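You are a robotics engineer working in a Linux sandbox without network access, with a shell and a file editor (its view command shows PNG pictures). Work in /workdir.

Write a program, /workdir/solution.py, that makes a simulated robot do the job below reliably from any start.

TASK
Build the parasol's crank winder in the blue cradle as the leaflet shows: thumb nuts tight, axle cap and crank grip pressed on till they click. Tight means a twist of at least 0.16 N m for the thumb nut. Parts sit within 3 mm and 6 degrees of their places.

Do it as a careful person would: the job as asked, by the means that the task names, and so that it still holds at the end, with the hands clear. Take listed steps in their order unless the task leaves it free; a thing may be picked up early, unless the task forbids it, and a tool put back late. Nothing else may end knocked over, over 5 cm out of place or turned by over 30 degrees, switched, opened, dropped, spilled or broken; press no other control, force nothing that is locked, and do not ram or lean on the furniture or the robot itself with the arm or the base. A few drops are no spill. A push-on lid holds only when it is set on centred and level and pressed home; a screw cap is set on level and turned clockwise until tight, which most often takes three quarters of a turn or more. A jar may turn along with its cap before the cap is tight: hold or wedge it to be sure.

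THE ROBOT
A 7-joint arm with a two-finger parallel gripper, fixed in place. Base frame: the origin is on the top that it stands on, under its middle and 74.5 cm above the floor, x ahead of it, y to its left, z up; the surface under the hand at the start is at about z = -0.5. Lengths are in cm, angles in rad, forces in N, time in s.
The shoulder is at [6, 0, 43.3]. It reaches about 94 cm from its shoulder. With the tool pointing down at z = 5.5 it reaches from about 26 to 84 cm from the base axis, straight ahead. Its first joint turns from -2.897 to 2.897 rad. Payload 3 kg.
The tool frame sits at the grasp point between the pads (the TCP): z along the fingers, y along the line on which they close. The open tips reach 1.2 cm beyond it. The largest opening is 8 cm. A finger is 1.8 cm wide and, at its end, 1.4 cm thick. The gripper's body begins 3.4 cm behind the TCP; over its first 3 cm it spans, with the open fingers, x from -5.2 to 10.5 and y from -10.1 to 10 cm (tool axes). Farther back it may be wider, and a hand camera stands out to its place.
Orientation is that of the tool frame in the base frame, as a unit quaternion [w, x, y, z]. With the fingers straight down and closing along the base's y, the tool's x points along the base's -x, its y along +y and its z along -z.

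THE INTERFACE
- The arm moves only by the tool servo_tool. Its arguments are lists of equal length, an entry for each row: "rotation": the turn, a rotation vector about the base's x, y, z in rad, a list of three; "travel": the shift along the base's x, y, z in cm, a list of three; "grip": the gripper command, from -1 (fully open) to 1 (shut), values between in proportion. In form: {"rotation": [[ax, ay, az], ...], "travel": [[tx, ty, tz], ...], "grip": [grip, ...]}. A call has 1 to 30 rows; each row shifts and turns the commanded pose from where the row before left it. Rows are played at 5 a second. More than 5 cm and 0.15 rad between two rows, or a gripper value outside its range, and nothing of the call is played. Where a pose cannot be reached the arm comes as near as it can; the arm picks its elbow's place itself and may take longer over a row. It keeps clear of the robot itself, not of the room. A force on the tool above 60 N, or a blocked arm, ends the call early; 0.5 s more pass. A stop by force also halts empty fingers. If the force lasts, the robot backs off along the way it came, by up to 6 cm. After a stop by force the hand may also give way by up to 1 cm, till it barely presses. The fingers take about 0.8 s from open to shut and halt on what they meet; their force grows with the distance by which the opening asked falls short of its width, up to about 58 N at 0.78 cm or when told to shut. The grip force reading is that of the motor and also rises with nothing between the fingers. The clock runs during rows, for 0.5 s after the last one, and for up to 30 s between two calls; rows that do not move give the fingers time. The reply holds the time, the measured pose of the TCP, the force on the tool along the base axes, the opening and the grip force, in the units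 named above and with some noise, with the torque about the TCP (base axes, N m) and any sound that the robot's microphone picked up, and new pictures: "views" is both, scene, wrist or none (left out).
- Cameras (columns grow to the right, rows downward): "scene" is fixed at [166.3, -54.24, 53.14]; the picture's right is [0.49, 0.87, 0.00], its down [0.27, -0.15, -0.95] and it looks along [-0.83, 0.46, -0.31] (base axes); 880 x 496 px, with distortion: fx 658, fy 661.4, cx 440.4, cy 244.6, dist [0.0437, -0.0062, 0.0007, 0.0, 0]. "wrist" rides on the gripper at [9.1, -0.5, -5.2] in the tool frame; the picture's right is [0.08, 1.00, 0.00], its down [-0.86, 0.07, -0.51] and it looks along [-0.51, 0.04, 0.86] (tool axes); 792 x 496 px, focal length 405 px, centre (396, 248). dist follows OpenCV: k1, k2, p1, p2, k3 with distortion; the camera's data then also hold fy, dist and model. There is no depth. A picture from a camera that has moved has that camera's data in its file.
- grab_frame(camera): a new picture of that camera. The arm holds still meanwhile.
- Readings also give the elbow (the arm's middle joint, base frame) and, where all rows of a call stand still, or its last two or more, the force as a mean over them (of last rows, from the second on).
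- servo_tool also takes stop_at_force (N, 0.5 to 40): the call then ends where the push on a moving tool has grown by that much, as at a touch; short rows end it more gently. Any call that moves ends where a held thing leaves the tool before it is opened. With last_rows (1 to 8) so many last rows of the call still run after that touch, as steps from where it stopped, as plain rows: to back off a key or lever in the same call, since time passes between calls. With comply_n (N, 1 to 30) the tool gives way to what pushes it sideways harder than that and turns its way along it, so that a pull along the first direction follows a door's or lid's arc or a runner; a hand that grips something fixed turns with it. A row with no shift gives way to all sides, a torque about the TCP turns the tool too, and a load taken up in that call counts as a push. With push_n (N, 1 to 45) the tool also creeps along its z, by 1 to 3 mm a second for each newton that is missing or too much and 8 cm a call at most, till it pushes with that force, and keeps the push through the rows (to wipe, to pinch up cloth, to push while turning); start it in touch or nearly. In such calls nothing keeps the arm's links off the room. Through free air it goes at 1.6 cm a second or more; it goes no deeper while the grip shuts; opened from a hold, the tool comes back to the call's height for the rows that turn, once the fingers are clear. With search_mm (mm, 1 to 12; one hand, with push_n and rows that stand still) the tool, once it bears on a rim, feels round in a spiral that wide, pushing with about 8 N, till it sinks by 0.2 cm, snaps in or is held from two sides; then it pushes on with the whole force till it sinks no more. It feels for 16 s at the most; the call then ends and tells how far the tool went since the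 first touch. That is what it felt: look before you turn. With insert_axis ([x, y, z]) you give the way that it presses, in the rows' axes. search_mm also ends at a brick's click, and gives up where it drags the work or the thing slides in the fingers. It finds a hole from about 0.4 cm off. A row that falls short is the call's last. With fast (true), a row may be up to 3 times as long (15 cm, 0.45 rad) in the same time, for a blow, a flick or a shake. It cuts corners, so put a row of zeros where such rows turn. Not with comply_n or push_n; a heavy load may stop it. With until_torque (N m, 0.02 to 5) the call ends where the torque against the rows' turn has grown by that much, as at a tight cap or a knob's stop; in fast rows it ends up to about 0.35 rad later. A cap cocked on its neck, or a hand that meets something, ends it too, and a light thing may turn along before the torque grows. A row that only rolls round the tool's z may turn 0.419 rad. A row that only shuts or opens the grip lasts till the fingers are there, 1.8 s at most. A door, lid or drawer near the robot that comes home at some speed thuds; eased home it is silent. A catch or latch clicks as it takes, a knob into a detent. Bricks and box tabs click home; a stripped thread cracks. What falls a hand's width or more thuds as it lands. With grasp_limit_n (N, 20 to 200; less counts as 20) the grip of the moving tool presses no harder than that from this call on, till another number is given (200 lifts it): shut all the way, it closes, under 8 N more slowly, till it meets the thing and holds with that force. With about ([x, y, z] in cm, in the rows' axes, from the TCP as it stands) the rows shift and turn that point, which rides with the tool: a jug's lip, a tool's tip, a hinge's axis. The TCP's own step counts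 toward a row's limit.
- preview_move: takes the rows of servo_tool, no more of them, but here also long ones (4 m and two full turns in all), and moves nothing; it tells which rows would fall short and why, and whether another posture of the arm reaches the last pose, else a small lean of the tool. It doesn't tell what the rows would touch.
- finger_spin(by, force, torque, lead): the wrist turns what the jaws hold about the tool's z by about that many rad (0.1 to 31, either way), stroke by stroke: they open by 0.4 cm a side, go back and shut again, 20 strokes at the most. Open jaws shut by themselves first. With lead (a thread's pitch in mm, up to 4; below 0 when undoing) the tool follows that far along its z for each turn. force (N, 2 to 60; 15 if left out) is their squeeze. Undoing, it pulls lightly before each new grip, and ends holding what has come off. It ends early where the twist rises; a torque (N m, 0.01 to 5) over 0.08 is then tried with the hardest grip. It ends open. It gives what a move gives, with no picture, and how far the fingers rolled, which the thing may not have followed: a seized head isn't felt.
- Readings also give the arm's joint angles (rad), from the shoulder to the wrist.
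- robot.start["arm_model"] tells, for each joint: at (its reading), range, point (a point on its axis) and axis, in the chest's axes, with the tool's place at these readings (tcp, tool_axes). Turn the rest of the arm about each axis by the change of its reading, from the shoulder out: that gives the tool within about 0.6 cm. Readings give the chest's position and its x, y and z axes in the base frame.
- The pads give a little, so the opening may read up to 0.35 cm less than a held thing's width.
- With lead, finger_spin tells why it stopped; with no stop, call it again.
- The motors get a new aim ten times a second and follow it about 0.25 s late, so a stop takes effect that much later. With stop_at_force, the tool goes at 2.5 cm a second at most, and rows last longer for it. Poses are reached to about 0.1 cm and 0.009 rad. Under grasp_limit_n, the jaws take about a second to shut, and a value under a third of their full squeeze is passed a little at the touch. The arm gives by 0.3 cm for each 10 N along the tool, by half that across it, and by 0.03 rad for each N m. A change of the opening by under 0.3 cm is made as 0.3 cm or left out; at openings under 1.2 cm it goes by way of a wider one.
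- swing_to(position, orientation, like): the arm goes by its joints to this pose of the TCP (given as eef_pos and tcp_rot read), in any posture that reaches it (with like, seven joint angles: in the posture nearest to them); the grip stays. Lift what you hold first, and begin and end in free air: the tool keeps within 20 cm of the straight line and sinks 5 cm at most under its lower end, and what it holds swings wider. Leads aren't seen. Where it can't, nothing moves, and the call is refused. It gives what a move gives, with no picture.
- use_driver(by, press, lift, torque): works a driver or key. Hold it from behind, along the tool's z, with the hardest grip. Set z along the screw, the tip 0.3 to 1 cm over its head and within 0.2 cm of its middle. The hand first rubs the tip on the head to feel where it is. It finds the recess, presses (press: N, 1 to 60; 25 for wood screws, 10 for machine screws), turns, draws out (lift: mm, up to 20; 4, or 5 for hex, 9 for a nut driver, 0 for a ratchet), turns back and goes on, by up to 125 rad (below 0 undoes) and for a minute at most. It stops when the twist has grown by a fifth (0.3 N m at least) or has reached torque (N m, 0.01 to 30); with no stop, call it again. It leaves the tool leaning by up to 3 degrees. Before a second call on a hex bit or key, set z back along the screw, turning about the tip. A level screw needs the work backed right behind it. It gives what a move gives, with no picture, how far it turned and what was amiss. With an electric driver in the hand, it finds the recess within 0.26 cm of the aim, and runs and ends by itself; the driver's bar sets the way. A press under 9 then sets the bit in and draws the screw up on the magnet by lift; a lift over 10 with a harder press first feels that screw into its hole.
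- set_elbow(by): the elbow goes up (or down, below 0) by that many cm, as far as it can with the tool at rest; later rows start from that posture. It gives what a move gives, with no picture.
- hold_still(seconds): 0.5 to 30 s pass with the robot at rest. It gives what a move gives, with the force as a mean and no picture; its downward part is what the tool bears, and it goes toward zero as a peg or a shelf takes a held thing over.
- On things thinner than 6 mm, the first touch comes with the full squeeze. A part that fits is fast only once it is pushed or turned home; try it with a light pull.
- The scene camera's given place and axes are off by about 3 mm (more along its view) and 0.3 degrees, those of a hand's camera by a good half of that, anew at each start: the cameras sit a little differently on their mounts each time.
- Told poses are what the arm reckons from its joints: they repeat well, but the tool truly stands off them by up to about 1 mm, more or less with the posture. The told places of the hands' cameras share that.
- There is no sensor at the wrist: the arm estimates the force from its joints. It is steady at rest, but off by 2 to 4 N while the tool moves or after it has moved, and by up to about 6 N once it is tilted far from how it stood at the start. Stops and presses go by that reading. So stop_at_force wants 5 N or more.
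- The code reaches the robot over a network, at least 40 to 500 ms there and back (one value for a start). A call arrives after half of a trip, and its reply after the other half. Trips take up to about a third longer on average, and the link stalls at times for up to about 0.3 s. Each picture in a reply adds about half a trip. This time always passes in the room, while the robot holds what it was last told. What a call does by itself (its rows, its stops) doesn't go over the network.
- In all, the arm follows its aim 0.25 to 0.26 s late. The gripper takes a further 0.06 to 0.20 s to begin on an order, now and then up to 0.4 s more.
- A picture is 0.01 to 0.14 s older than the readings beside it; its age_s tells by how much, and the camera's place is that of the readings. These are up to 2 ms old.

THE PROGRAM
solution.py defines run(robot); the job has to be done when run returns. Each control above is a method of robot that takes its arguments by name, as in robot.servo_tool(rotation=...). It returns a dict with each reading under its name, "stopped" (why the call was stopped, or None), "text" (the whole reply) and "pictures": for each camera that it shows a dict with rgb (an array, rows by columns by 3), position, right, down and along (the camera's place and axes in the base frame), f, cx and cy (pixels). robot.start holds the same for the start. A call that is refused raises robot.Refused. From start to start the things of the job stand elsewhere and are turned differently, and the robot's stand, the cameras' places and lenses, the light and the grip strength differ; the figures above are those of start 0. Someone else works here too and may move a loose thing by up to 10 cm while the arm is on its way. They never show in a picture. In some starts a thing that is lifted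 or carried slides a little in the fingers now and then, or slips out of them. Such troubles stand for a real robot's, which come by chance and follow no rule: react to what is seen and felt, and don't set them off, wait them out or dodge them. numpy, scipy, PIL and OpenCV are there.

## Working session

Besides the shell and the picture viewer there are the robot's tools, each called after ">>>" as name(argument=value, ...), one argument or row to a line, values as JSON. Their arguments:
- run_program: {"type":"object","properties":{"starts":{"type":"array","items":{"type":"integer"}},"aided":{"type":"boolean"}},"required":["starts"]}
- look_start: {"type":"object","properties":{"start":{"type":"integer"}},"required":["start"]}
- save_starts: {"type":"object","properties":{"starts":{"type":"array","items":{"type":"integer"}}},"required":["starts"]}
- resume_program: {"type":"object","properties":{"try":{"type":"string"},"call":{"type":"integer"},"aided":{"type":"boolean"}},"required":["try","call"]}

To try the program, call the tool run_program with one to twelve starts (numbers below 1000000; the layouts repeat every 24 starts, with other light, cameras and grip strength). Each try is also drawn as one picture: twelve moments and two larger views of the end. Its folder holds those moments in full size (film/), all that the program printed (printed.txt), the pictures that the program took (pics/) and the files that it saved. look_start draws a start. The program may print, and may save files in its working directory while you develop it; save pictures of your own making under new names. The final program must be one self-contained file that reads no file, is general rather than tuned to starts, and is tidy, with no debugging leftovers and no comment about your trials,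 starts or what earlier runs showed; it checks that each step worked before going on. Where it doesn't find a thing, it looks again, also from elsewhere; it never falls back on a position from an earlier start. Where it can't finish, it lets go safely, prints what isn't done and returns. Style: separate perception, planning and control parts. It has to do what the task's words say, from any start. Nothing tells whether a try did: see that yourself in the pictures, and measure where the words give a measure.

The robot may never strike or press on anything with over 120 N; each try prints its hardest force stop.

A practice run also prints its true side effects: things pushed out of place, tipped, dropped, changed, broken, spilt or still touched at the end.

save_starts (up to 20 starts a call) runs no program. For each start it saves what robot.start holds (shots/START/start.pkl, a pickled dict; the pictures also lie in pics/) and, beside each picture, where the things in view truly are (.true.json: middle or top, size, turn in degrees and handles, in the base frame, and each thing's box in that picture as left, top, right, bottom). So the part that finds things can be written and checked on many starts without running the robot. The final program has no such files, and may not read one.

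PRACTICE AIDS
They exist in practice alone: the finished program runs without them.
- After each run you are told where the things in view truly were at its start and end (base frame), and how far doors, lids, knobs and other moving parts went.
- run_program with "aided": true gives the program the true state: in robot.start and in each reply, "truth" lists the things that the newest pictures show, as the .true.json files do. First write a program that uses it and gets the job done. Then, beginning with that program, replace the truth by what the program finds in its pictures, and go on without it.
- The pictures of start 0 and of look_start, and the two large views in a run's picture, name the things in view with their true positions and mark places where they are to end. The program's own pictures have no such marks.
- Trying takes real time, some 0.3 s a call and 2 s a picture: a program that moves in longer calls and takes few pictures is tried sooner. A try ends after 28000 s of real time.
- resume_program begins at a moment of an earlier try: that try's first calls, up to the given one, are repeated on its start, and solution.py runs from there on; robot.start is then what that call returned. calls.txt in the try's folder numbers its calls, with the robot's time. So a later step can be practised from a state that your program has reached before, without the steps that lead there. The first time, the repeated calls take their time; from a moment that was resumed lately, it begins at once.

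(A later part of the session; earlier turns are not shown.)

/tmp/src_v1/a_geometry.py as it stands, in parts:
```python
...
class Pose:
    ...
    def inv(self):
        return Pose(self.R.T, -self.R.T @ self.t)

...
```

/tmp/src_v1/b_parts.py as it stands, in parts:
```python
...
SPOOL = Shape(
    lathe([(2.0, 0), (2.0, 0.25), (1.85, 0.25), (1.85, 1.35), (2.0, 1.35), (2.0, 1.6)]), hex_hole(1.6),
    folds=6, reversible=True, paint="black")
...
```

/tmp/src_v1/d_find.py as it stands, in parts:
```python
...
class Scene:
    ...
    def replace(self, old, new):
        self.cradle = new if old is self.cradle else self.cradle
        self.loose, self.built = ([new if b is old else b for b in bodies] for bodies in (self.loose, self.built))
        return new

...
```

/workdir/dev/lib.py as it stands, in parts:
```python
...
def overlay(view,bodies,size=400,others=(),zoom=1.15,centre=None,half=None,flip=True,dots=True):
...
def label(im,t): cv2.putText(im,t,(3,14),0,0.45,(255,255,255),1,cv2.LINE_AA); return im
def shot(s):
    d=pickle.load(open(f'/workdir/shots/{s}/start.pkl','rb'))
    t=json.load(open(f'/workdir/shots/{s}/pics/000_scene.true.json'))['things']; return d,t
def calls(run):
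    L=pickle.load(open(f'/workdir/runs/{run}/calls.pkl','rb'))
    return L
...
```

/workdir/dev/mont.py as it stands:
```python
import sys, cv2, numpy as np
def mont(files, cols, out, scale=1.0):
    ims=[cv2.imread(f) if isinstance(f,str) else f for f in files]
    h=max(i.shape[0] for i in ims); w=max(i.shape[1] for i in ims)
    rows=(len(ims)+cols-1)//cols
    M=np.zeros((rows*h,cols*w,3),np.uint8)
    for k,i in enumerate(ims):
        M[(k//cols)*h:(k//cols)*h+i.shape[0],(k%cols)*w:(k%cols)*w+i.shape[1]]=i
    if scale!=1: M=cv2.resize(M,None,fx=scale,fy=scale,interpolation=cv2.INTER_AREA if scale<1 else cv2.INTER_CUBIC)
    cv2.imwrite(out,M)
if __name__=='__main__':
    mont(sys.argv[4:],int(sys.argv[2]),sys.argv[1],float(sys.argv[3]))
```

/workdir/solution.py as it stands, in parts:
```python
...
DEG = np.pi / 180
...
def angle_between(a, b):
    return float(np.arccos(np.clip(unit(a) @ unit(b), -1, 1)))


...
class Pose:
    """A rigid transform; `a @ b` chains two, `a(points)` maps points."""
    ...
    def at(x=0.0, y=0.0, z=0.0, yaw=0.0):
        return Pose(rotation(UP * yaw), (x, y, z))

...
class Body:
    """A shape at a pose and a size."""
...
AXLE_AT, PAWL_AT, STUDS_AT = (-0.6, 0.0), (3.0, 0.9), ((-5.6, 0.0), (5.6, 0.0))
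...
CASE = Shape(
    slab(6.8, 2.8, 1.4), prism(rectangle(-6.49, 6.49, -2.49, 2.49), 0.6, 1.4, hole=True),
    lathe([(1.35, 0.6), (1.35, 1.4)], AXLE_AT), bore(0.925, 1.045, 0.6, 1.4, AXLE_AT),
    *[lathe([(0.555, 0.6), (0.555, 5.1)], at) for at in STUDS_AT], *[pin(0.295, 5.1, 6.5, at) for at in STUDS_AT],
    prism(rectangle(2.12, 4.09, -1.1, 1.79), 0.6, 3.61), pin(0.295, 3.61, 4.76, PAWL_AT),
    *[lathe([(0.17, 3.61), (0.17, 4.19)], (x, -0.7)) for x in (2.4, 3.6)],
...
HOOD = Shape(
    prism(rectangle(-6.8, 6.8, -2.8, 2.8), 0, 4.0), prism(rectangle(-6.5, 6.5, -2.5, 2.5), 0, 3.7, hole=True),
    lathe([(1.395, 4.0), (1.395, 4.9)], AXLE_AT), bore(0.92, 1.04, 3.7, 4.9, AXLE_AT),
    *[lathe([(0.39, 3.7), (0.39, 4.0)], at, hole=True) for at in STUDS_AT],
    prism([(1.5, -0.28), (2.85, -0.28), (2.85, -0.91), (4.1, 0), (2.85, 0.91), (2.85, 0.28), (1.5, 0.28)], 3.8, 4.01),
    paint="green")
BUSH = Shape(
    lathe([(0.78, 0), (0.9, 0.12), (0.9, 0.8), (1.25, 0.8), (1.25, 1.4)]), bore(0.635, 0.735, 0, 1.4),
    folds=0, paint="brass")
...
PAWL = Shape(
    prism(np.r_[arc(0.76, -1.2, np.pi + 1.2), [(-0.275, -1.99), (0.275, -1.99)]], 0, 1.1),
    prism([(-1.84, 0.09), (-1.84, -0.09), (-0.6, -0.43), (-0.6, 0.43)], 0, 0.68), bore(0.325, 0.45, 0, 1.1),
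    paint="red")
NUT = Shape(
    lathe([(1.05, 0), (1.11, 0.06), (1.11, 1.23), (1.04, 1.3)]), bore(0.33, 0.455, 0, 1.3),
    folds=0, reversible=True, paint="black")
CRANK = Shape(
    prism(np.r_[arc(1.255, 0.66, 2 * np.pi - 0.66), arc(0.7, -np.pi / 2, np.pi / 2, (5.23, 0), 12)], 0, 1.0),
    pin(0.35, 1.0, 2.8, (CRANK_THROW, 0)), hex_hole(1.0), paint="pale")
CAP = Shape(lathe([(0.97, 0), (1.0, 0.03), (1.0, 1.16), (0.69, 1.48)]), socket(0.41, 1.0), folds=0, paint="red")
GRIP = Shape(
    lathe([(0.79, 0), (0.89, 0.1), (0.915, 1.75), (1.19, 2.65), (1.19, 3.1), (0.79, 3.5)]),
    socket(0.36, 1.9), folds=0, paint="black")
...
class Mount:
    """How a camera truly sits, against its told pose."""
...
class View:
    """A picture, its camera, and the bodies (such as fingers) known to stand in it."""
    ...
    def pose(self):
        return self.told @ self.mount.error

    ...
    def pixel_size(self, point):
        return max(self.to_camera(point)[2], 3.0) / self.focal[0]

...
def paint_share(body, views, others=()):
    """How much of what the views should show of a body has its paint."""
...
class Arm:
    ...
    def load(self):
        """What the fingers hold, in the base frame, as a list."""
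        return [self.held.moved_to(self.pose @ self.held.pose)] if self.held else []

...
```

```bash
cd /workdir
cat > dev/v58.py <<'E'
exec(open('/workdir/dev/lib.py').read())
import glob
LAY=pickle.load(open('dev/layouts.pkl','rb'))
# case, hood, bush, crank, nut, nut, cap, grip  (x y z yaw)
D={7214:"29.4 -47.1 4.1 -79;29.4 -46.9 4.8 -79;29.3 -46.3 7.2 0;29.7 -48.8 9.4 -79;28.2 -41.3 7.1 0;30.6 -52.9 7.1 0;29.3 -46.3 9.9 0;30.3 -51.8 10.7 0",
7216:"45.4 32.4 3.6 15;45.3 32.4 4.1 15;44.8 32.3 6.3 0;47.1 32.9 8.2 14;40.4 31.1 6.2 0;50.4 33.8 6.2 0;44.8 32.3 8.7 0;49.6 33.5 9.4 0",
7218:"51.9 15.0 3.9 -11;51.9 14.9 4.6 -11;51.3 15.1 7.1 0;53.9 14.6 9.3 -10;46.0 16.1 6.9 0;57.9 13.9 6.9 0;51.3 15.1 9.8 0;56.9 14.1 10.6 0",
7220:"49.8 19.4 4.1 -134;49.8 19.5 4.7 -134;50.3 19.9 7.2 0;48.5 18.1 9.4 -133;53.9 23.7 7.1 0;45.7 15.1 7.1 0;50.3 20.0 9.9 0;46.4 15.9 10.7 0",
7221:"43.1 -27.6 4.1 -57;43.2 -27.6 4.7 -56;42.8 -27.1 7.1 0;44.1 -29.3 9.2 -59;40.0 -22.8 6.9 0;46.3 -32.4 6.9 0;42.8 -27.1 9.7 0;45.6 -31.7 10.5 0",
7223:"48.7 9.1 3.3 -5;48.7 9.0 3.9 -5;48.2 9.0 6.3 0;50.6 8.8 8.3 -4;43.2 9.5 6.1 0;54.3 8.6 6.1 0;48.2 9.0 8.8 0;53.4 8.6 9.5 0",
7201:"47.8 13.8 4.2 -150;47.8 13.8 4.8 -150;48.5 14.1 7.3 0;46.1 12.9 9.5 -153;53.0 16.8 7.2 0;42.6 10.8 7.2 0;48.4 14.1 10.1 0;43.4 11.5 10.9 0",
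7204:"47.3 22.4 3.4 2;47.3 22.3 4.1 2;46.7 22.3 6.5 0;49.2 22.5 8.7 4;41.3 22.2 6.4 0;53.2 22.6 6.4 0;46.6 22.3 9.3 0;52.2 22.7 10.1 0",
7207:"30.3 35.7 4.2 55;30.3 35.7 4.9 55;30.0 35.2 7.3 0;31.4 37.4 9.5 56;26.9 30.8 7.2 0;33.7 40.6 7.2 0;30.0 35.2 10.0 0;33.1 39.9 10.8 0",
7208:"50.4 26.7 3.8 -135;50.3 26.7 4.4 -135;50.8 27.2 6.8 0;49.0 25.3 8.8 -135;54.3 30.6 6.6 0;46.4 22.7 6.6 0;50.8 27.1 9.3 0;47.0 23.4 10.1 0",
7210:"56.8 24.6 3.6 4;56.8 24.5 4.2 4;56.3 24.5 6.5 0;58.8 24.7 8.5 4;51.3 24.2 6.3 0;62.3 25.0 6.3 0;56.3 24.5 9.0 0;61.5 24.8 9.7 0",
7213:"43.7 22.1 4.2 7;43.6 22.1 4.8 7;43.0 22.0 7.4 0;45.7 22.3 9.5 7;37.7 21.4 7.2 0;49.7 22.8 7.2 0;43.1 22.0 10.1 0;48.8 22.7 10.9 0"}
nom=[(HOOD,0,1.4),(BUSH,-.6,5.5),(CRANK,-.6,6.9),(NUT,-5.6,5.4),(NUT,5.6,5.4),(CAP,-.6,7.9),(GRIP,4.6,7.9)]
ims=[]
for st,s in D.items():
    A=np.array([r.split() for r in s.split(';')],float); sc=[t for t in LAY[st%24] if 'case' in t['name']][0]['size'][0]/13.6
    case=Body(CASE,Pose.at(*A[0,:3],A[0,3]*DEG)@Pose(t=-sc*CASE.middle),sc)
    print(st,'mm off:',[round(10*float(np.linalg.norm(case(sh.middle+(x,0,z))-a[:3])),1) for (sh,x,z),a in zip(nom,A[1:])],'deg',A[1,3]-A[0,3],A[3,3]-A[0,3])
    pawl=Body(PAWL,case.pose@Pose(t=sc*np.array([*PAWL_AT,3.61])),sc); best=None
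    for f in sorted(glob.glob(f'runs/06[23]_start{st}/pics/*_wrist.json'),key=lambda f:int(f.split('/')[-1].split('_')[0])):
        p=json.load(open(f))
        if np.linalg.norm(pawl.middle-p['position'])>20 or angle_between(pawl.middle-p['position'],p['along'])>0.5: continue
        p['rgb']=cv2.imread(f[:-4]+'png')[...,::-1]; v=View(p,Mount())
        if paint_share(pawl,[v])>0.6: best=v
    ims.append(label(overlay(best,[pawl],size=320,centre=case((1,0,4)),half=5.5/best.pixel_size(pawl.middle),dots=False),str(st)) if best else np.zeros((320,320,3),np.uint8))
cv2.imwrite('view/inner.png',np.vstack([np.hstack(ims[i:i+4]) for i in (0,4,8)]))
E
python3 dev/v58.py; cmp solution.py dev/final_v3.py && cmp solution.py runs/063_start7213/solution.py && echo same; grep -n -i "start [0-9]\|trial\|debug\|earlier run\|TODO" solution.py; grep -n "print(" solution.py
```

```text
7214 mm off: [2.1, 1.8, 1.2, 0.8, 0.8, 2.0, 2.0] deg 0.0 0.0
7216 mm off: [1.1, 0.8, 1.9, 0.4, 0.6, 1.3, 1.5] deg 0.0 -1.0
7218 mm off: [1.1, 0.5, 1.8, 0.5, 1.1, 1.2, 2.3] deg 0.0 1.0
7220 mm off: [1.1, 0.8, 0.9, 0.5, 0.5, 1.6, 2.3] deg 0.0 1.0
7221 mm off: [1.0, 0.5, 2.3, 1.0, 1.1, 0.7, 2.4] deg 1.0 -2.0
7223 mm off: [1.0, 1.9, 2.3, 1.2, 0.2, 2.1, 2.5] deg 0.0 1.0
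7201 mm off: [0.4, 1.6, 1.5, 0.1, 0.1, 1.2, 2.7] deg 0.0 -3.0
7204 mm off: [1.2, 1.0, 1.0, 0.4, 0.7, 1.8, 1.8] deg 0.0 2.0
7207 mm off: [0.6, 0.8, 2.1, 0.3, 0.3, 0.9, 2.9] deg 0.0 1.0
7208 mm off: [1.0, 0.9, 2.5, 0.8, 0.6, 1.2, 1.8] deg 0.0 0.0
7210 mm off: [1.0, 1.1, 3.0, 0.9, 0.9, 1.2, 3.1] deg 0.0 0.0
7213 mm off: [1.1, 0.7, 2.0, 0.5, 0.5, 1.2, 2.6] deg 0.0 0.0
same
2131:        print(f"{step.name}: it is tight, at {max(borne):.2f} N m")
2154:        print(f"{step.name}:", "it has clicked" if self.arm.clicked else "no click was heard")
2242:                print(f"{name}: {trouble}")
2264:        print("The winder is built.")
2266:        print(f"Stopped: {trouble}. Not fitted:", [step.name for step in STEPS[len(builder.scene.built):]])
```

View /workdir/view/inner.png

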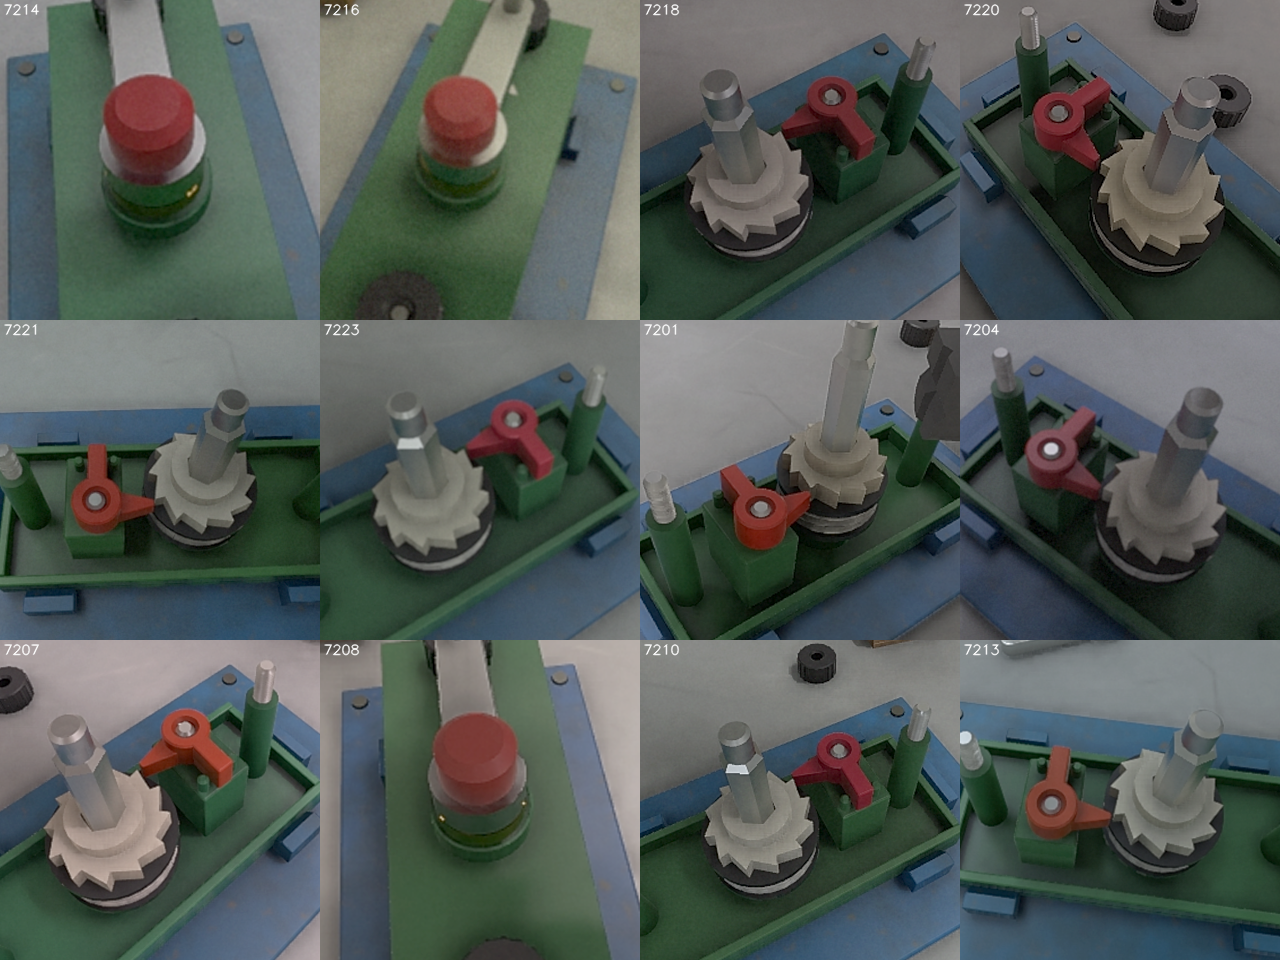

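```bash
cd /workdir && python3 - <<'E'
s=open('dev/v58.py').read()
s=s.replace("    pawl=Body(PAWL","    E.append([10*(case.pose.inv(a[:3])-sc*(sh.middle+(x,0,z))) for (sh,x,z),a in zip(nom,A[1:])]); print('     crank',E[-1][2].round(1),'grip',E[-1][6].round(1))\n    pawl=Body(PAWL").replace("ims=[]\n","ims=[];E=[]\n")
s=s.replace("if paint_share(pawl,[v])>0.6: best=v","if paint_share(pawl,[v])>0.6 and paint_share(Body(SPOOL,case.pose@Pose(t=sc*np.array([-.6,0,2])),sc),[v])>0.1: best=v")
s=s.replace("    print(st,'mm off:'","    0 and print(st,'mm off:'").replace("print('     crank'","print(st,round(sc,3),'crank'")
s=s[:s.index("cv2.imwrite")]+"cv2.imwrite('view/inner.png',np.hstack([ims[0],ims[1],ims[9]]))\nprint(np.mean(E,0).round(1).tolist()); print(np.std(E,0).round(1).tolist())\n"
open('dev/v58.py','w').write(s)
E
python3 dev/v58.py; python3 - <<'E'
exec(open('/workdir/dev/lib.py').read())
import glob
for f in sorted(glob.glob('runs/0[56]*/calls.pkl'))[-9:]:
    run=f.split('/')[1]; seq=[]
    for n,kw,r in calls(run):
        for t in r.get('truth') or []:
            if t['name']=='crank arm' and 7<t['centre'][2]<10:
                e=(t['centre'][2],t['tilt'],int(t['yaw']))
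                if e not in seq[-1:]: seq.append(e)
    print(run,seq)
print([t for t in shot(10)[1] if t['name'] in('crank arm','crank grip','green winder case')])
print(CRANK.low,CRANK.high)
E
```

```text
7214 1.059 crank [-1.1 -0.3 -0.5] grip [-0.9 -0.1 -1.8]
7216 0.926 crank [ 1.6  0.4 -0.8] grip [ 0.8 -0.2 -1.3]
7218 1.074 crank [ 1.8 -0.1 -0.2] grip [ 1.4  0.7 -1.7]
7220 1.066 crank [-0.1 -0.3 -0.8] grip [-0.2 -0.1 -2.2]
7221 1.029 crank [ 1.8 -0.9 -1. ] grip [ 0.6 -1.4 -1.9]
7223 1.0 crank [ 1.8 -1.3 -0.5] grip [ 1.3 -0.9 -2. ]
7201 1.074 crank [ 0.6 -0.7 -1.2] grip [ 0.2 -2.1 -1.7]
7204 1.066 crank [ 0.5  0.3 -0.8] grip [ 0.   1.3 -1.2]
7207 1.066 crank [ 1.7  0.7 -0.8] grip [ 1.4  1.2 -2.2]
7208 1.0 crank [ 2.4  0.  -0.5] grip [ 1.4 -0.7 -1. ]
7210 0.993 crank [ 2.8 -0.4 -1.1] grip [ 1.4 -1.3 -2.5]
7213 1.074 crank [ 1.5 -0.5 -1.2] grip [ 2.  -0.3 -1.7]
[[-0.3, -0.3, 0.0], [-0.1, -0.2, -0.1], [1.3, -0.2, -0.8], [0.2, -0.1, -0.1], [0.0, 0.2, -0.1], [-0.0, -0.2, 0.9], [0.8, -0.3, -1.8]]
[[0.7, 0.6, 0.4], [0.8, 0.6, 0.4], [1.1, 0.6, 0.3], [0.4, 0.4, 0.3], [0.4, 0.3, 0.3], [0.8, 0.6, 0.3], [0.8, 1.0, 0.4]]
051_start343 [(9.6, 0, 55), (9.5, 2, 56), (9.5, 2, 57), (9.5, 2, 58), (9.5, 3, 58), (9.5, 2, 58), (9.5, 2, 54)]
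051_start345 [(8.0, 0, -12), (7.9, 3, -12), (7.9, 2, -13), (7.9, 2, -12), (7.9, 3, -12), (7.9, 2, -12)]
051_start352 [(8.3, 0, 15), (8.2, 3, 15), (8.2, 2, 15), (8.2, 3, 16), (8.2, 2, 16)]
051_start355 [(9.9, 0, -44), (7.9, 0, -44), (7.8, 2, -45), (7.8, 2, -44), (7.8, 3, -43), (7.8, 2, -43), (7.8, 3, -43), (7.8, 2, -43)]
053_start2401 [(9.6, 0, -150), (9.5, 3, -150), (9.5, 2, -150), (9.5, 2, -151), (9.6, 2, -151), (9.5, 3, -150), (9.6, 2, -150), (9.5, 3, -150)]
053_start2410 [(8.6, 0, 5), (8.5, 3, 5), (8.5, 2, 5), (8.5, 2, 6), (8.5, 3, 6), (8.5, 2, 6), (8.5, 2, 5), (8.6, 1, 2), (8.6, 1, -1), (8.5, 2, -2), (8.5, 2, 4)]
053_start372 [(8.9, 0, -43), (8.8, 3, -43), (8.8, 2, -43), (8.8, 3, -42), (8.8, 2, -42), (8.8, 3, -42), (8.8, 2, -43)]
053_start377 [(8.5, 0, -105), (8.5, 3, -105), (8.5, 2, -104), (8.5, 2, -105), (8.5, 2, -104), (8.5, 2, -105)]
060_start4804 [(8.8, 0, 2), (8.7, 3, 2), (8.7, 3, 3), (8.7, 3, 4), (8.7, 3, 3)]
[{'name': 'green winder case', 'centre': [82.1, 36.5, 2.8], 'size': [13.5, 5.5, 6.4], 'yaw': 85.0, 'tilt': 0, 'foot_top_z': [-0.4, 6.0], 'box': [496, 333, 590, 384]}, {'name': 'crank arm', 'centre': [76.8, 19.8, 1.0], 'size': [7.1, 2.6, 2.8], 'yaw': -57.0, 'tilt': 0, 'foot_top_z': [-0.4, 2.3], 'box': [415, 359, 449, 379]}, {'name': 'crank grip', 'centre': [25.9, 24.7, 0.7], 'size': [2.4, 2.4, 3.5], 'yaw': 153.0, 'tilt': 83, 'foot_top_z': [-0.7, 2.0], 'box': [387, 282, 399, 292]}]
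[-1.252 -1.253  0.   ] [5.923 1.253 2.8  ]
```

View /workdir/view/inner.png

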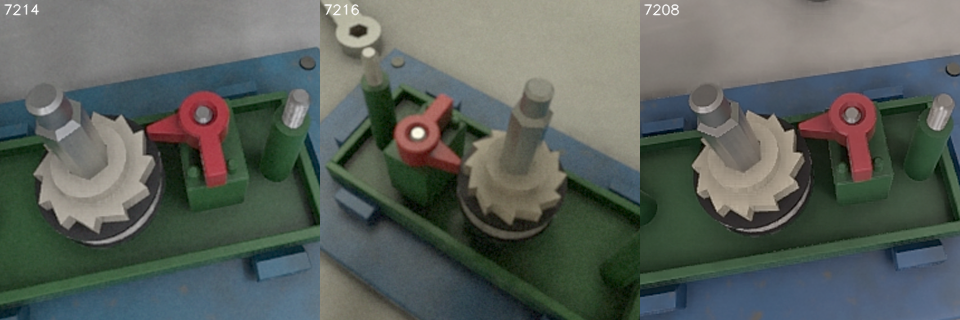

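```bash
cd /workdir && cmp solution.py dev/final_v3.py && echo same && wc -l solution.py && python3 -c "import ast;ast.parse(open('solution.py').read());print('ok')" && grep -nE "open\(|truth|pickle|imwrite|\.save\(|np\.load" solution.py; cat dev/v58.py
```

```text
same
2268 solution.py
ok
exec(open('/workdir/dev/lib.py').read())
import glob
LAY=pickle.load(open('dev/layouts.pkl','rb'))
# case, hood, bush, crank, nut, nut, cap, grip  (x y z yaw)
D={7214:"29.4 -47.1 4.1 -79;29.4 -46.9 4.8 -79;29.3 -46.3 7.2 0;29.7 -48.8 9.4 -79;28.2 -41.3 7.1 0;30.6 -52.9 7.1 0;29.3 -46.3 9.9 0;30.3 -51.8 10.7 0",
7216:"45.4 32.4 3.6 15;45.3 32.4 4.1 15;44.8 32.3 6.3 0;47.1 32.9 8.2 14;40.4 31.1 6.2 0;50.4 33.8 6.2 0;44.8 32.3 8.7 0;49.6 33.5 9.4 0",
7218:"51.9 15.0 3.9 -11;51.9 14.9 4.6 -11;51.3 15.1 7.1 0;53.9 14.6 9.3 -10;46.0 16.1 6.9 0;57.9 13.9 6.9 0;51.3 15.1 9.8 0;56.9 14.1 10.6 0",
7220:"49.8 19.4 4.1 -134;49.8 19.5 4.7 -134;50.3 19.9 7.2 0;48.5 18.1 9.4 -133;53.9 23.7 7.1 0;45.7 15.1 7.1 0;50.3 20.0 9.9 0;46.4 15.9 10.7 0",
7221:"43.1 -27.6 4.1 -57;43.2 -27.6 4.7 -56;42.8 -27.1 7.1 0;44.1 -29.3 9.2 -59;40.0 -22.8 6.9 0;46.3 -32.4 6.9 0;42.8 -27.1 9.7 0;45.6 -31.7 10.5 0",
7223:"48.7 9.1 3.3 -5;48.7 9.0 3.9 -5;48.2 9.0 6.3 0;50.6 8.8 8.3 -4;43.2 9.5 6.1 0;54.3 8.6 6.1 0;48.2 9.0 8.8 0;53.4 8.6 9.5 0",
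7201:"47.8 13.8 4.2 -150;47.8 13.8 4.8 -150;48.5 14.1 7.3 0;46.1 12.9 9.5 -153;53.0 16.8 7.2 0;42.6 10.8 7.2 0;48.4 14.1 10.1 0;43.4 11.5 10.9 0",
7204:"47.3 22.4 3.4 2;47.3 22.3 4.1 2;46.7 22.3 6.5 0;49.2 22.5 8.7 4;41.3 22.2 6.4 0;53.2 22.6 6.4 0;46.6 22.3 9.3 0;52.2 22.7 10.1 0",
7207:"30.3 35.7 4.2 55;30.3 35.7 4.9 55;30.0 35.2 7.3 0;31.4 37.4 9.5 56;26.9 30.8 7.2 0;33.7 40.6 7.2 0;30.0 35.2 10.0 0;33.1 39.9 10.8 0",
7208:"50.4 26.7 3.8 -135;50.3 26.7 4.4 -135;50.8 27.2 6.8 0;49.0 25.3 8.8 -135;54.3 30.6 6.6 0;46.4 22.7 6.6 0;50.8 27.1 9.3 0;47.0 23.4 10.1 0",
7210:"56.8 24.6 3.6 4;56.8 24.5 4.2 4;56.3 24.5 6.5 0;58.8 24.7 8.5 4;51.3 24.2 6.3 0;62.3 25.0 6.3 0;56.3 24.5 9.0 0;61.5 24.8 9.7 0",
7213:"43.7 22.1 4.2 7;43.6 22.1 4.8 7;43.0 22.0 7.4 0;45.7 22.3 9.5 7;37.7 21.4 7.2 0;49.7 22.8 7.2 0;43.1 22.0 10.1 0;48.8 22.7 10.9 0"}
nom=[(HOOD,0,1.4),(BUSH,-.6,5.5),(CRANK,-.6,6.9),(NUT,-5.6,5.4),(NUT,5.6,5.4),(CAP,-.6,7.9),(GRIP,4.6,7.9)]
ims=[];E=[]
for st,s in D.items():
    A=np.array([r.split() for r in s.split(';')],float); sc=[t for t in LAY[st%24] if 'case' in t['name']][0]['size'][0]/13.6
    case=Body(CASE,Pose.at(*A[0,:3],A[0,3]*DEG)@Pose(t=-sc*CASE.middle),sc)
    0 and print(st,'mm off:',[round(10*float(np.linalg.norm(case(sh.middle+(x,0,z))-a[:3])),1) for (sh,x,z),a in zip(nom,A[1:])],'deg',A[1,3]-A[0,3],A[3,3]-A[0,3])
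    E.append([10*(case.pose.inv(a[:3])-sc*(sh.middle+(x,0,z))) for (sh,x,z),a in zip(nom,A[1:])]); print(st,round(sc,3),'crank',E[-1][2].round(1),'grip',E[-1][6].round(1))
    pawl=Body(PAWL,case.pose@Pose(t=sc*np.array([*PAWL_AT,3.61])),sc); best=None
    for f in sorted(glob.glob(f'runs/06[23]_start{st}/pics/*_wrist.json'),key=lambda f:int(f.split('/')[-1].split('_')[0])):
        p=json.load(open(f))
        if np.linalg.norm(pawl.middle-p['position'])>20 or angle_between(pawl.middle-p['position'],p['along'])>0.5: continue
        p['rgb']=cv2.imread(f[:-4]+'png')[...,::-1]; v=View(p,Mount())
        if paint_share(pawl,[v])>0.6 and paint_share(Body(SPOOL,case.pose@Pose(t=sc*np.array([-.6,0,2])),sc),[v])>0.1: best=v
    ims.append(label(overlay(best,[pawl],size=320,centre=case((1,0,4)),half=5.5/best.pixel_size(pawl.middle),dots=False),str(st)) if best else np.zeros((320,320,3),np.uint8))
cv2.imwrite('view/inner.png',np.hstack([ims[0],ims[1],ims[9]]))
print(np.mean(E,0).round(1).tolist()); print(np.std(E,0).round(1).tolist())
```

```bash
cd /workdir && ls; ls -d 06* 2>/dev/null; wc -l src/*; cat src/i_build.py
```

```text
dev
pics
runs
shots
solution.py
src
start0
view
   285 src/a_geometry.py
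   107 src/b_parts.py
   297 src/c_fit.py
   261 src/d_find.py
   281 src/e_plan.py
   242 src/f_grasp.py
   190 src/g_control.py
   262 src/h_job.py
   348 src/i_build.py
  2273 total
# ======================================================================================
# The job: building
# ======================================================================================

NUT_PITCH = 0.1
NUT_TORQUE_WANTED, NUT_TORQUE_LEAST = 0.22, 0.18
SWING_ALLOWED = 2.5 * DEG
TRIES = 14


class Builder(Scout):
    """Fits the parts one by one, checks each, and tries again where something went wrong."""

    def __init__(self, robot):
        super().__init__(robot)
        self.bad_grasps = []  # tool poses at which taking a part has failed

    def step_for(self, shape):
        return next(step for step in STEPS[len(self.scene.built):] if step.shape is shape)

    def seat(self, step):
        """Where the step's part is to stand: straight below the top of its guide."""
        host = self.scene.fixed(step.host) or Body(step.host, self.seat(self.step_for(step.host)), self.scene.scale)
        return Pose.at(*host(step.seat + step.entry * UP), host.pose.yaw).shifted(-step.entry * host.scale * UP)

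    def sits(self, step, body, short=0.0):
        """Whether a part is on its guide, and no more than `short` above its seat."""
        off, folds = self.seat(step).inv @ body.pose, body.shape.folds
        turn = wrap(off.yaw, 2 * np.pi / folds) if folds else 0
        play = 3 * DEG if body.shape in (SPOOL, RATCHET) else 0
        threaded = off.t[2] < step.entry - 0.45  # so low that it can only be round its guide
        return (np.hypot(*off.t[:2]) < (0.45 if threaded else 0.25) and -0.4 < off.t[2] < short * body.scale + 0.27
                and body.tilt < (5.5 + 8 * short) * DEG and abs(turn) < 4 * DEG + play)

    def choose(self, body, options):
        """The first grasp and goal that the robot's own check finds in reach, or None."""
        kinematics = self.planner.kinematics

        def in_reach(tool):
            return self.arm.reaches(kinematics.blend([kinematics.unroll(self.arm.aim), kinematics.unroll(tool)]))

        def untried(tool):
            return all(np.linalg.norm(tool.step_to(bad)) > 0.4 for bad in self.bad_grasps)

        options = ((grasp, goal) for grasp, goal in options if untried(body.pose @ grasp.hold))
        for grasp, goal in itertools.islice(options, 20):
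            if not in_reach(body.pose @ grasp.hold):
                self.bad_grasps.append(body.pose @ grasp.hold)
            elif in_reach(goal @ grasp.hold):
                return grasp, goal
        return None

    def take(self, body, grasp, views):
        """Looks once more from right above the part, then shuts the fingers on it."""
        arm, scene = self.arm, self.scene
        arm.width = grasp.opening
        self.bad_grasps.append(body.pose @ grasp.hold)
        self.travel(hover_over(body.pose @ grasp.hold, body))
        view = arm.look()
        self.notice_moves(view)
        if self.last_seen is not None:
            self.bad_grasps.pop()
            raise Trouble("something has moved")
        body = scene.replace(body, Fit(body, [view, view, *views], LYING, scene.around(body)).body)
        tool = body.pose @ grasp.hold
        arm.move([tool @ Pose.at(z=-0.4)], gently=True)
        arm.settle(tool @ Pose.at(z=-0.4), within=0.07, tries=2)
        arm.feel(tool, 7)
        opening = arm.set_width(0)
        note("closed", opening, "want", grasp.width, pp(tool.inv @ arm.pose))
        if not grasp.width - 0.5 < opening < grasp.width + 0.25:
            arm.set_width(grasp.opening)
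            arm.move([hover_over(tool, body)], gently=True)
            raise Trouble("the fingers did not get a proper hold")
        self.bad_grasps.pop()
        scene.loose.remove(body)
        scene.mirages = [body] if body.shape is AXLE else []
        arm.clicked, arm.held_width = False, opening
        arm.held = body.moved_to(grasp.hold.inv.shifted(arm.pose.inv(tool.t) * (1, 0, 1)))
        if body.shape is AXLE and 2 * DEG < body.tilt < UPRIGHT:  # it would bind in its block
            arm.move([tool.turned(turn_between(body.pose.axis, UP), about=body(AXLE_PIVOT))], gently=True)

    def release(self):
        """Opens the fingers and draws them back; gives the part."""
        arm, body = self.arm, self.arm.load[0]
        self.scene.loose.append(body)
        arm.held = None
        arm.set_width(arm.opening + 0.9)
        arm.follow([hover_over(arm.aim, body)], stride=1.0)
        return body

    def ways_aside(self, body, grasps):
        """Grasps, each with a free place on the table for the part, best first."""
        step, ground, relief = self.step_for(body.shape), np.array(self.places), self.relief([body])
        return self.planner.settings_down(step, body, self.seat(step), grasps, ground, relief)

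    def put_down(self, tools):
        """Sets the held part on the table, at the first of these tool poses that can be got to."""
        tool = self.travel_to_any(tool.shifted(1.3 * UP) for tool in tools)
        self.arm.feel(tool.shifted(-1.6 * UP), 8)
        note("down", (self.arm.pose.t - tool.t + 1.3 * UP).round(2))
        self.release()

    def put_aside(self, body, views):
        """Moves or turns a part so that it is easier to take."""
        plan = self.choose(body, self.ways_aside(body, self.planner.any_grasps(body, self.relief([body]))))
        if not plan:
            self.scene.loose.sort(key=lambda other: other is not body)  # so that its twin is tried next
            raise Trouble("the fingers can't get at it")
        grasp, goal = plan
        note("aside", pp(grasp.hold), "tilt", angle_between((body.pose @ grasp.hold).axis, -UP) / DEG, pp(goal))
        self.take(body, grasp, views)
        self.put_down([goal @ grasp.hold])

    def clear_cradle(self):
        """Gives whether no part lies against the cradle, where the winder would bar the way to it; else moves one."""
        self.empty_hand()
        if not any(map(self.scene.against_cradle, self.scene.loose)):
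            return True
        self.scene.loose.sort(key=self.scene.against_cradle)
        self.put_aside(*self.locate(self.scene.loose[-1].shape))
        return False

    def empty_hand(self):
        """After a mishap: sets down what is still held, or remembers where it was lost."""
        arm = self.arm
        if arm.held and arm.set_width(0) < arm.EMPTY:
            self.last_seen, arm.held = arm.pose.t, None
        for body in arm.load:
            grasp = Grasp(arm.held.pose.inv, arm.opening, 0, 0)
            handy = (goal @ grasp.hold for _, goal in self.ways_aside(body, [grasp]))
            anyhow = self.planner.lettings_go(body, arm.hull, np.array(self.places), self.relief())
            self.put_down(itertools.islice(itertools.chain(handy, anyhow), 12))

    def line_up(self, step, turn):
        """Brings the held part just over its guide, by a picture of both; gives the tool's pose at the seat."""
        arm, entry = self.arm, step.entry * self.scene.scale

        def seated():
            return self.seat(step) @ Pose.at(yaw=turn) @ arm.held.pose.inv

        for _ in range(3):
            self.travel(seated().shifted(UP * (entry + SLIDE + 0.8)))
            view, expected = arm.look(), seated()
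            fit = measure_held(arm.load[0], view, self.scene.built)
            note("held", fit.support, fit.count, pp(arm.pose.inv @ fit.body.pose @ arm.held.pose.inv))
            if fit.support < 0.2:
                break
            arm.held, view.blockers[1] = fit.body.moved_to(arm.pose.inv @ fit.body.pose), fit.body
            if arm.hold_lost:
                raise Trouble("it has slid too far in the fingers")
            self.refresh(step.host, [view])
            if np.linalg.norm(expected.step_to(seated()), axis=1) @ (1, 3) < 0.5:
                arm.settle(seated().shifted(UP * (entry + 0.3)))
                return seated()
        raise Trouble("it keeps shifting in the fingers")

    def insert(self, step, goal):
        """Lowers the held part along its guide as far as it goes by a light push."""
        arm, scale = self.arm, self.scene.scale
        turn = goal.yaw - self.seat(step).yaw
        for twist in np.array([0, 0, 15, -15, 30] if step.shape in (SPOOL, RATCHET, CRANK) else [0, 0]) * DEG:
            tool = self.line_up(step, turn + twist)
            drop = self.planner.drop(step, tool, self.relief(), arm.opening)
            bottom, enough = tool.shifted(UP * (drop or -0.5)), tool.t[2] + drop + step.short * scale + 0.28
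            arm.feel(bottom, 10)
            note("lowered", (arm.pose.t - tool.t).round(2), "drop", drop, arm.clicked)
            if arm.pose.t[2] > enough:
                if step.host is not CRANK or arm.pose.t[2] > tool.t[2] + step.entry * scale - 0.4:
                    arm.feel_for_hole()
                note("searched", (arm.pose.t - tool.t).round(2))
                arm.feel(Pose(tool.R, [*arm.aim.t[:2], bottom.t[2]]), 25)
                note("pushed", (arm.pose.t - tool.t).round(2), arm.clicked)
            if arm.pose.t[2] <= enough:
                if twist:
                    axle = self.seat(step).t
                    arm.move([arm.aim.turned(-UP * angle, axle) for angle in (twist + np.sign(twist) * 5 * DEG, twist)])
                return
        raise Trouble("it does not go on")

    def screw(self, step, nut):
        """Runs a nut down its stud and tightens it."""
        arm, kinematics, seat = self.arm, self.planner.kinematics, self.seat(step)
        arm.width, pitch, gap = 2.2 * nut.scale + 0.75, NUT_PITCH * nut.scale, max(nut.pose.t[2] - seat.t[2], 0)
        poses = [kinematics.roll_up([*kinematics.polar(seat.t), seat.t[2] + 1.45, turn, 0, 0])
                 for turn in kinematics.mid_turn - np.arange(-5.5, 6) * arm.ROLL]
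        clear = self.planner.assess(poses, self.relief([nut]), hand_points(arm.width))[1] > 0
        stroke = max(np.split(np.flatnonzero(clear), np.flatnonzero(np.diff(np.flatnonzero(clear)) > 1) + 1), key=len)
        if len(stroke) < 8:
            raise Trouble("there is no room to turn it")
        start, advance = poses[stroke[0]].shifted(UP * gap), pitch * (len(stroke) - 1) * arm.ROLL / (2 * np.pi)
        self.travel(hover_over(start, nut))
        arm.move([start], gently=True)
        arm.settle(start, within=0.05, tries=2)
        twirls = int(min(gap, step.short * nut.scale) / advance) + 1
        for _ in range(twirls):
            arm.twirl(len(stroke) - 1, gap / twirls)
        note("twirled", gap, len(stroke))
        nut, borne = self.scene.replace(nut, nut.moved_to(seat)), [0.0]
        while len(borne) < 12 and max(borne) < NUT_TORQUE_WANTED:
            borne.append(arm.tighten(NUT_TORQUE_WANTED))
        arm.follow([hover_over(arm.aim, nut)], stride=1.0)
        if max(borne) < NUT_TORQUE_LEAST:
            raise Trouble("it has not come tight")
        print(f"{step.name}: it is tight, at {max(borne):.2f} N m")
        return nut

    def press(self, step, body):
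        """Presses a part home with the fingertips."""
        arm, top = self.arm, self.seat(step).t + UP * (body.shape.high[2] * body.scale + 1.2)
        tools = [Pose(pointing_down(yaw * DEG), top) for yaw in range(0, 360, 15)]
        width = 2.05 * body.scale if body.shape is BUSH else 0  # on the rim of a bush, else on the middle
        tool = min(tools, key=lambda tool: self.planner.rate([tool], self.relief([body]), width)
                   + 0.05 * np.linalg.norm(arm.aim.step_to(tool)[1]))
        self.travel(tool.shifted(UP * (step.entry + 0.7)))
        arm.set_width(width)
        arm.move([tool.shifted(UP * max(step.short + 0.4, body.pose.t[2] - self.seat(step).t[2] + 0.3))], gently=True)
        arm.settle(arm.aim, within=0.05, tries=3)
        arm.feel(tool, 6)
        arm.push_down(tool.t[2] if body.shape is BUSH else -np.inf)
        note("press", (arm.pose.t - tool.t).round(2), arm.clicked or body.shape is BUSH)
        arm.follow([tool.shifted(UP * (step.entry + 0.5))], stride=1.0)

    def click_on(self, step, body):
        """Presses a part till it has clicked, a few times if need be."""
        for _ in range(3):
            if not self.arm.clicked:
                self.press(step, body)
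        print(f"{step.name}:", "it has clicked" if self.arm.clicked else "no click was heard")

    def on_guide(self, step, body, views):
        """The best fit of a part at any height on its guide."""
        guesses = [body.moved_to(self.seat(step).shifted(UP * z)) for z in np.arange(0, step.entry + 0.2, 0.2)]
        return pin_down(guesses, views, 0.3, self.scene.around(body), leeway(height=0.3, tilt=0.03))

    def seek(self):
        """Looks for what is missing, and first whether the part whose turn it is has ended up on its guide."""
        step = STEPS[len(self.scene.built)]
        body = Body(step.shape, self.seat(step), self.scene.scale)
        if step.shape in self.missing() and (self.last_seen is None or flat_distance(self.last_seen, body.middle) < 8):
            views = self.look_closely(body)
            fit = views and self.on_guide(step, body, views)
            note("guide", fit and (fit.score, fit.support, pp(body.pose.inv @ fit.body.pose)))
            if fit and fit.support > 0.45 and fit.score > 0.33:
                self.scene.loose.append(fit.body)
        super().seek()

    def check(self, step, body):
        """Looks at a fitted part from two sides, and counts it as built if it sits."""
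        scene, views = self.scene, self.look_closely(body)
        if not views:
            raise Trouble("it can't be seen from close by")
        self.refresh(step.host, views)
        if step.shape is CAP:
            self.refresh(CRANK, views)
        seat, fit = self.seat(step), self.on_guide(step, body, views)
        home = Fit(body.moved_to(seat), views, leeway(shift=0.05, height=0.05, turn=0.02), scene.around(body))
        note("check", home.score, home.support, pp(seat.inv @ home.body.pose), "free", fit.score, pp(seat.inv @ fit.body.pose))
        if fit.support < home.support + 0.05 or fit.score < 0.2:
            fit = home
        body = scene.replace(body, fit.body)
        if fit.score < 0.28 or not self.sits(step, body, step.short * (1 if self.arm.clicked else 0.15)):
            raise Trouble("it does not sit in its place")
        scene.loose.remove(body)
        scene.built.append(body if body.shape is CRANK else body.moved_to(Pose.at(*body.pose.t, body.pose.yaw)))

    def straighten_crank(self):
        """Gives whether the crank lies along the case; if not, turns it back by its grip."""
        arm, scene = self.arm, self.scene
        crank, grip = scene.fixed(CRANK), scene.fixed(GRIP)
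        swing = wrap(crank.pose.yaw - scene.fixed(CASE).pose.yaw)
        note("swing", swing / DEG)
        grasps = self.planner.grasps(grip, self.relief([grip]), holds(grip, scene.table, STEPS[-1].pinches[0].on(grip)))
        if abs(swing) < SWING_ALLOWED or not grasps:
            return abs(swing) < SWING_ALLOWED
        tool, arm.width = grip.pose @ grasps[0].hold, grasps[0].opening
        self.travel(hover_over(tool, grip))
        arm.move([tool], gently=True)
        arm.set_width(0)
        arm.follow([tool.turned(-swing * UP, about=crank.pose.t)], stride=0.2)
        arm.set_width(FULL_OPENING)
        arm.follow([hover_over(arm.aim, grip)], stride=1.0)
        scene.replace(grip, grip.moved_to(grip.pose.turned(-swing * UP, about=crank.pose.t)))
        self.refresh(CRANK, self.look_around(crank.middle, 16, 2))
        return False

    def attempt(self, step):
        """Fits a part if it can be taken straight to its seat, else makes it easier to take; gives whether it is on."""
        self.empty_hand()
        if self.arm.twisted:
            self.withdraw()
        body, views = self.locate(step.shape)
        if not self.sits(step, body, step.short):
            plan = self.choose(body, self.planner.fittings(step, body, self.seat(step), self.relief([body])))
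            if not plan:
                self.put_aside(body, views)
                return False
            grasp, goal = plan
            note("direct", pp(grasp.hold), "tilt", angle_between((body.pose @ grasp.hold).axis, -UP) / DEG, pp(goal))
            self.take(body, grasp, views)
            self.insert(step, goal)
            if step.shape in (BUSH, CAP):
                self.arm.feel(self.arm.aim.shifted(-2 * UP), 16)
            body = self.release()
        if step.shape is NUT:
            body = self.screw(step, body)
        elif step.shape is BUSH:
            self.press(step, body)
        elif step.short:
            self.click_on(step, body)
        self.check(step, body)
        return True

    def persist(self, name, attempt, *arguments):
        """Repeats an attempt until it tells that it is done."""
        for _ in range(TRIES):
            note("=====", name, self.places and dump(self))
            try:
                if attempt(*arguments):
                    return
            except (Trouble, self.arm.robot.Refused) as trouble:
                print(f"{name}: {trouble}")
        raise Trouble(f"gave up on the {name}")

    def build(self):
        self.persist("survey", self.survey)
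        with contextlib.suppress(Trouble):
            self.persist("clearing of the cradle", self.clear_cradle)
        for step in STEPS[len(self.scene.built):]:
            self.arm.clicked = False
            self.persist(step.name, self.attempt, step)
        self.persist("crank's turn", self.straighten_crank)

    def leave(self):
        """Sets down whatever is still held, and draws the hand back."""
        self.empty_hand()
        return self.withdraw()


def run(robot):
    builder = Builder(robot)
    try:
        builder.build()
        print("The winder is built.")
    except Exception as trouble:  # whatever went wrong, the hand is to end empty and clear
        print(f"Stopped: {trouble}. Not fitted:", [step.name for step in STEPS[len(builder.scene.built):]])
    with contextlib.suppress(Trouble):
        builder.persist("withdrawal", builder.leave)
```

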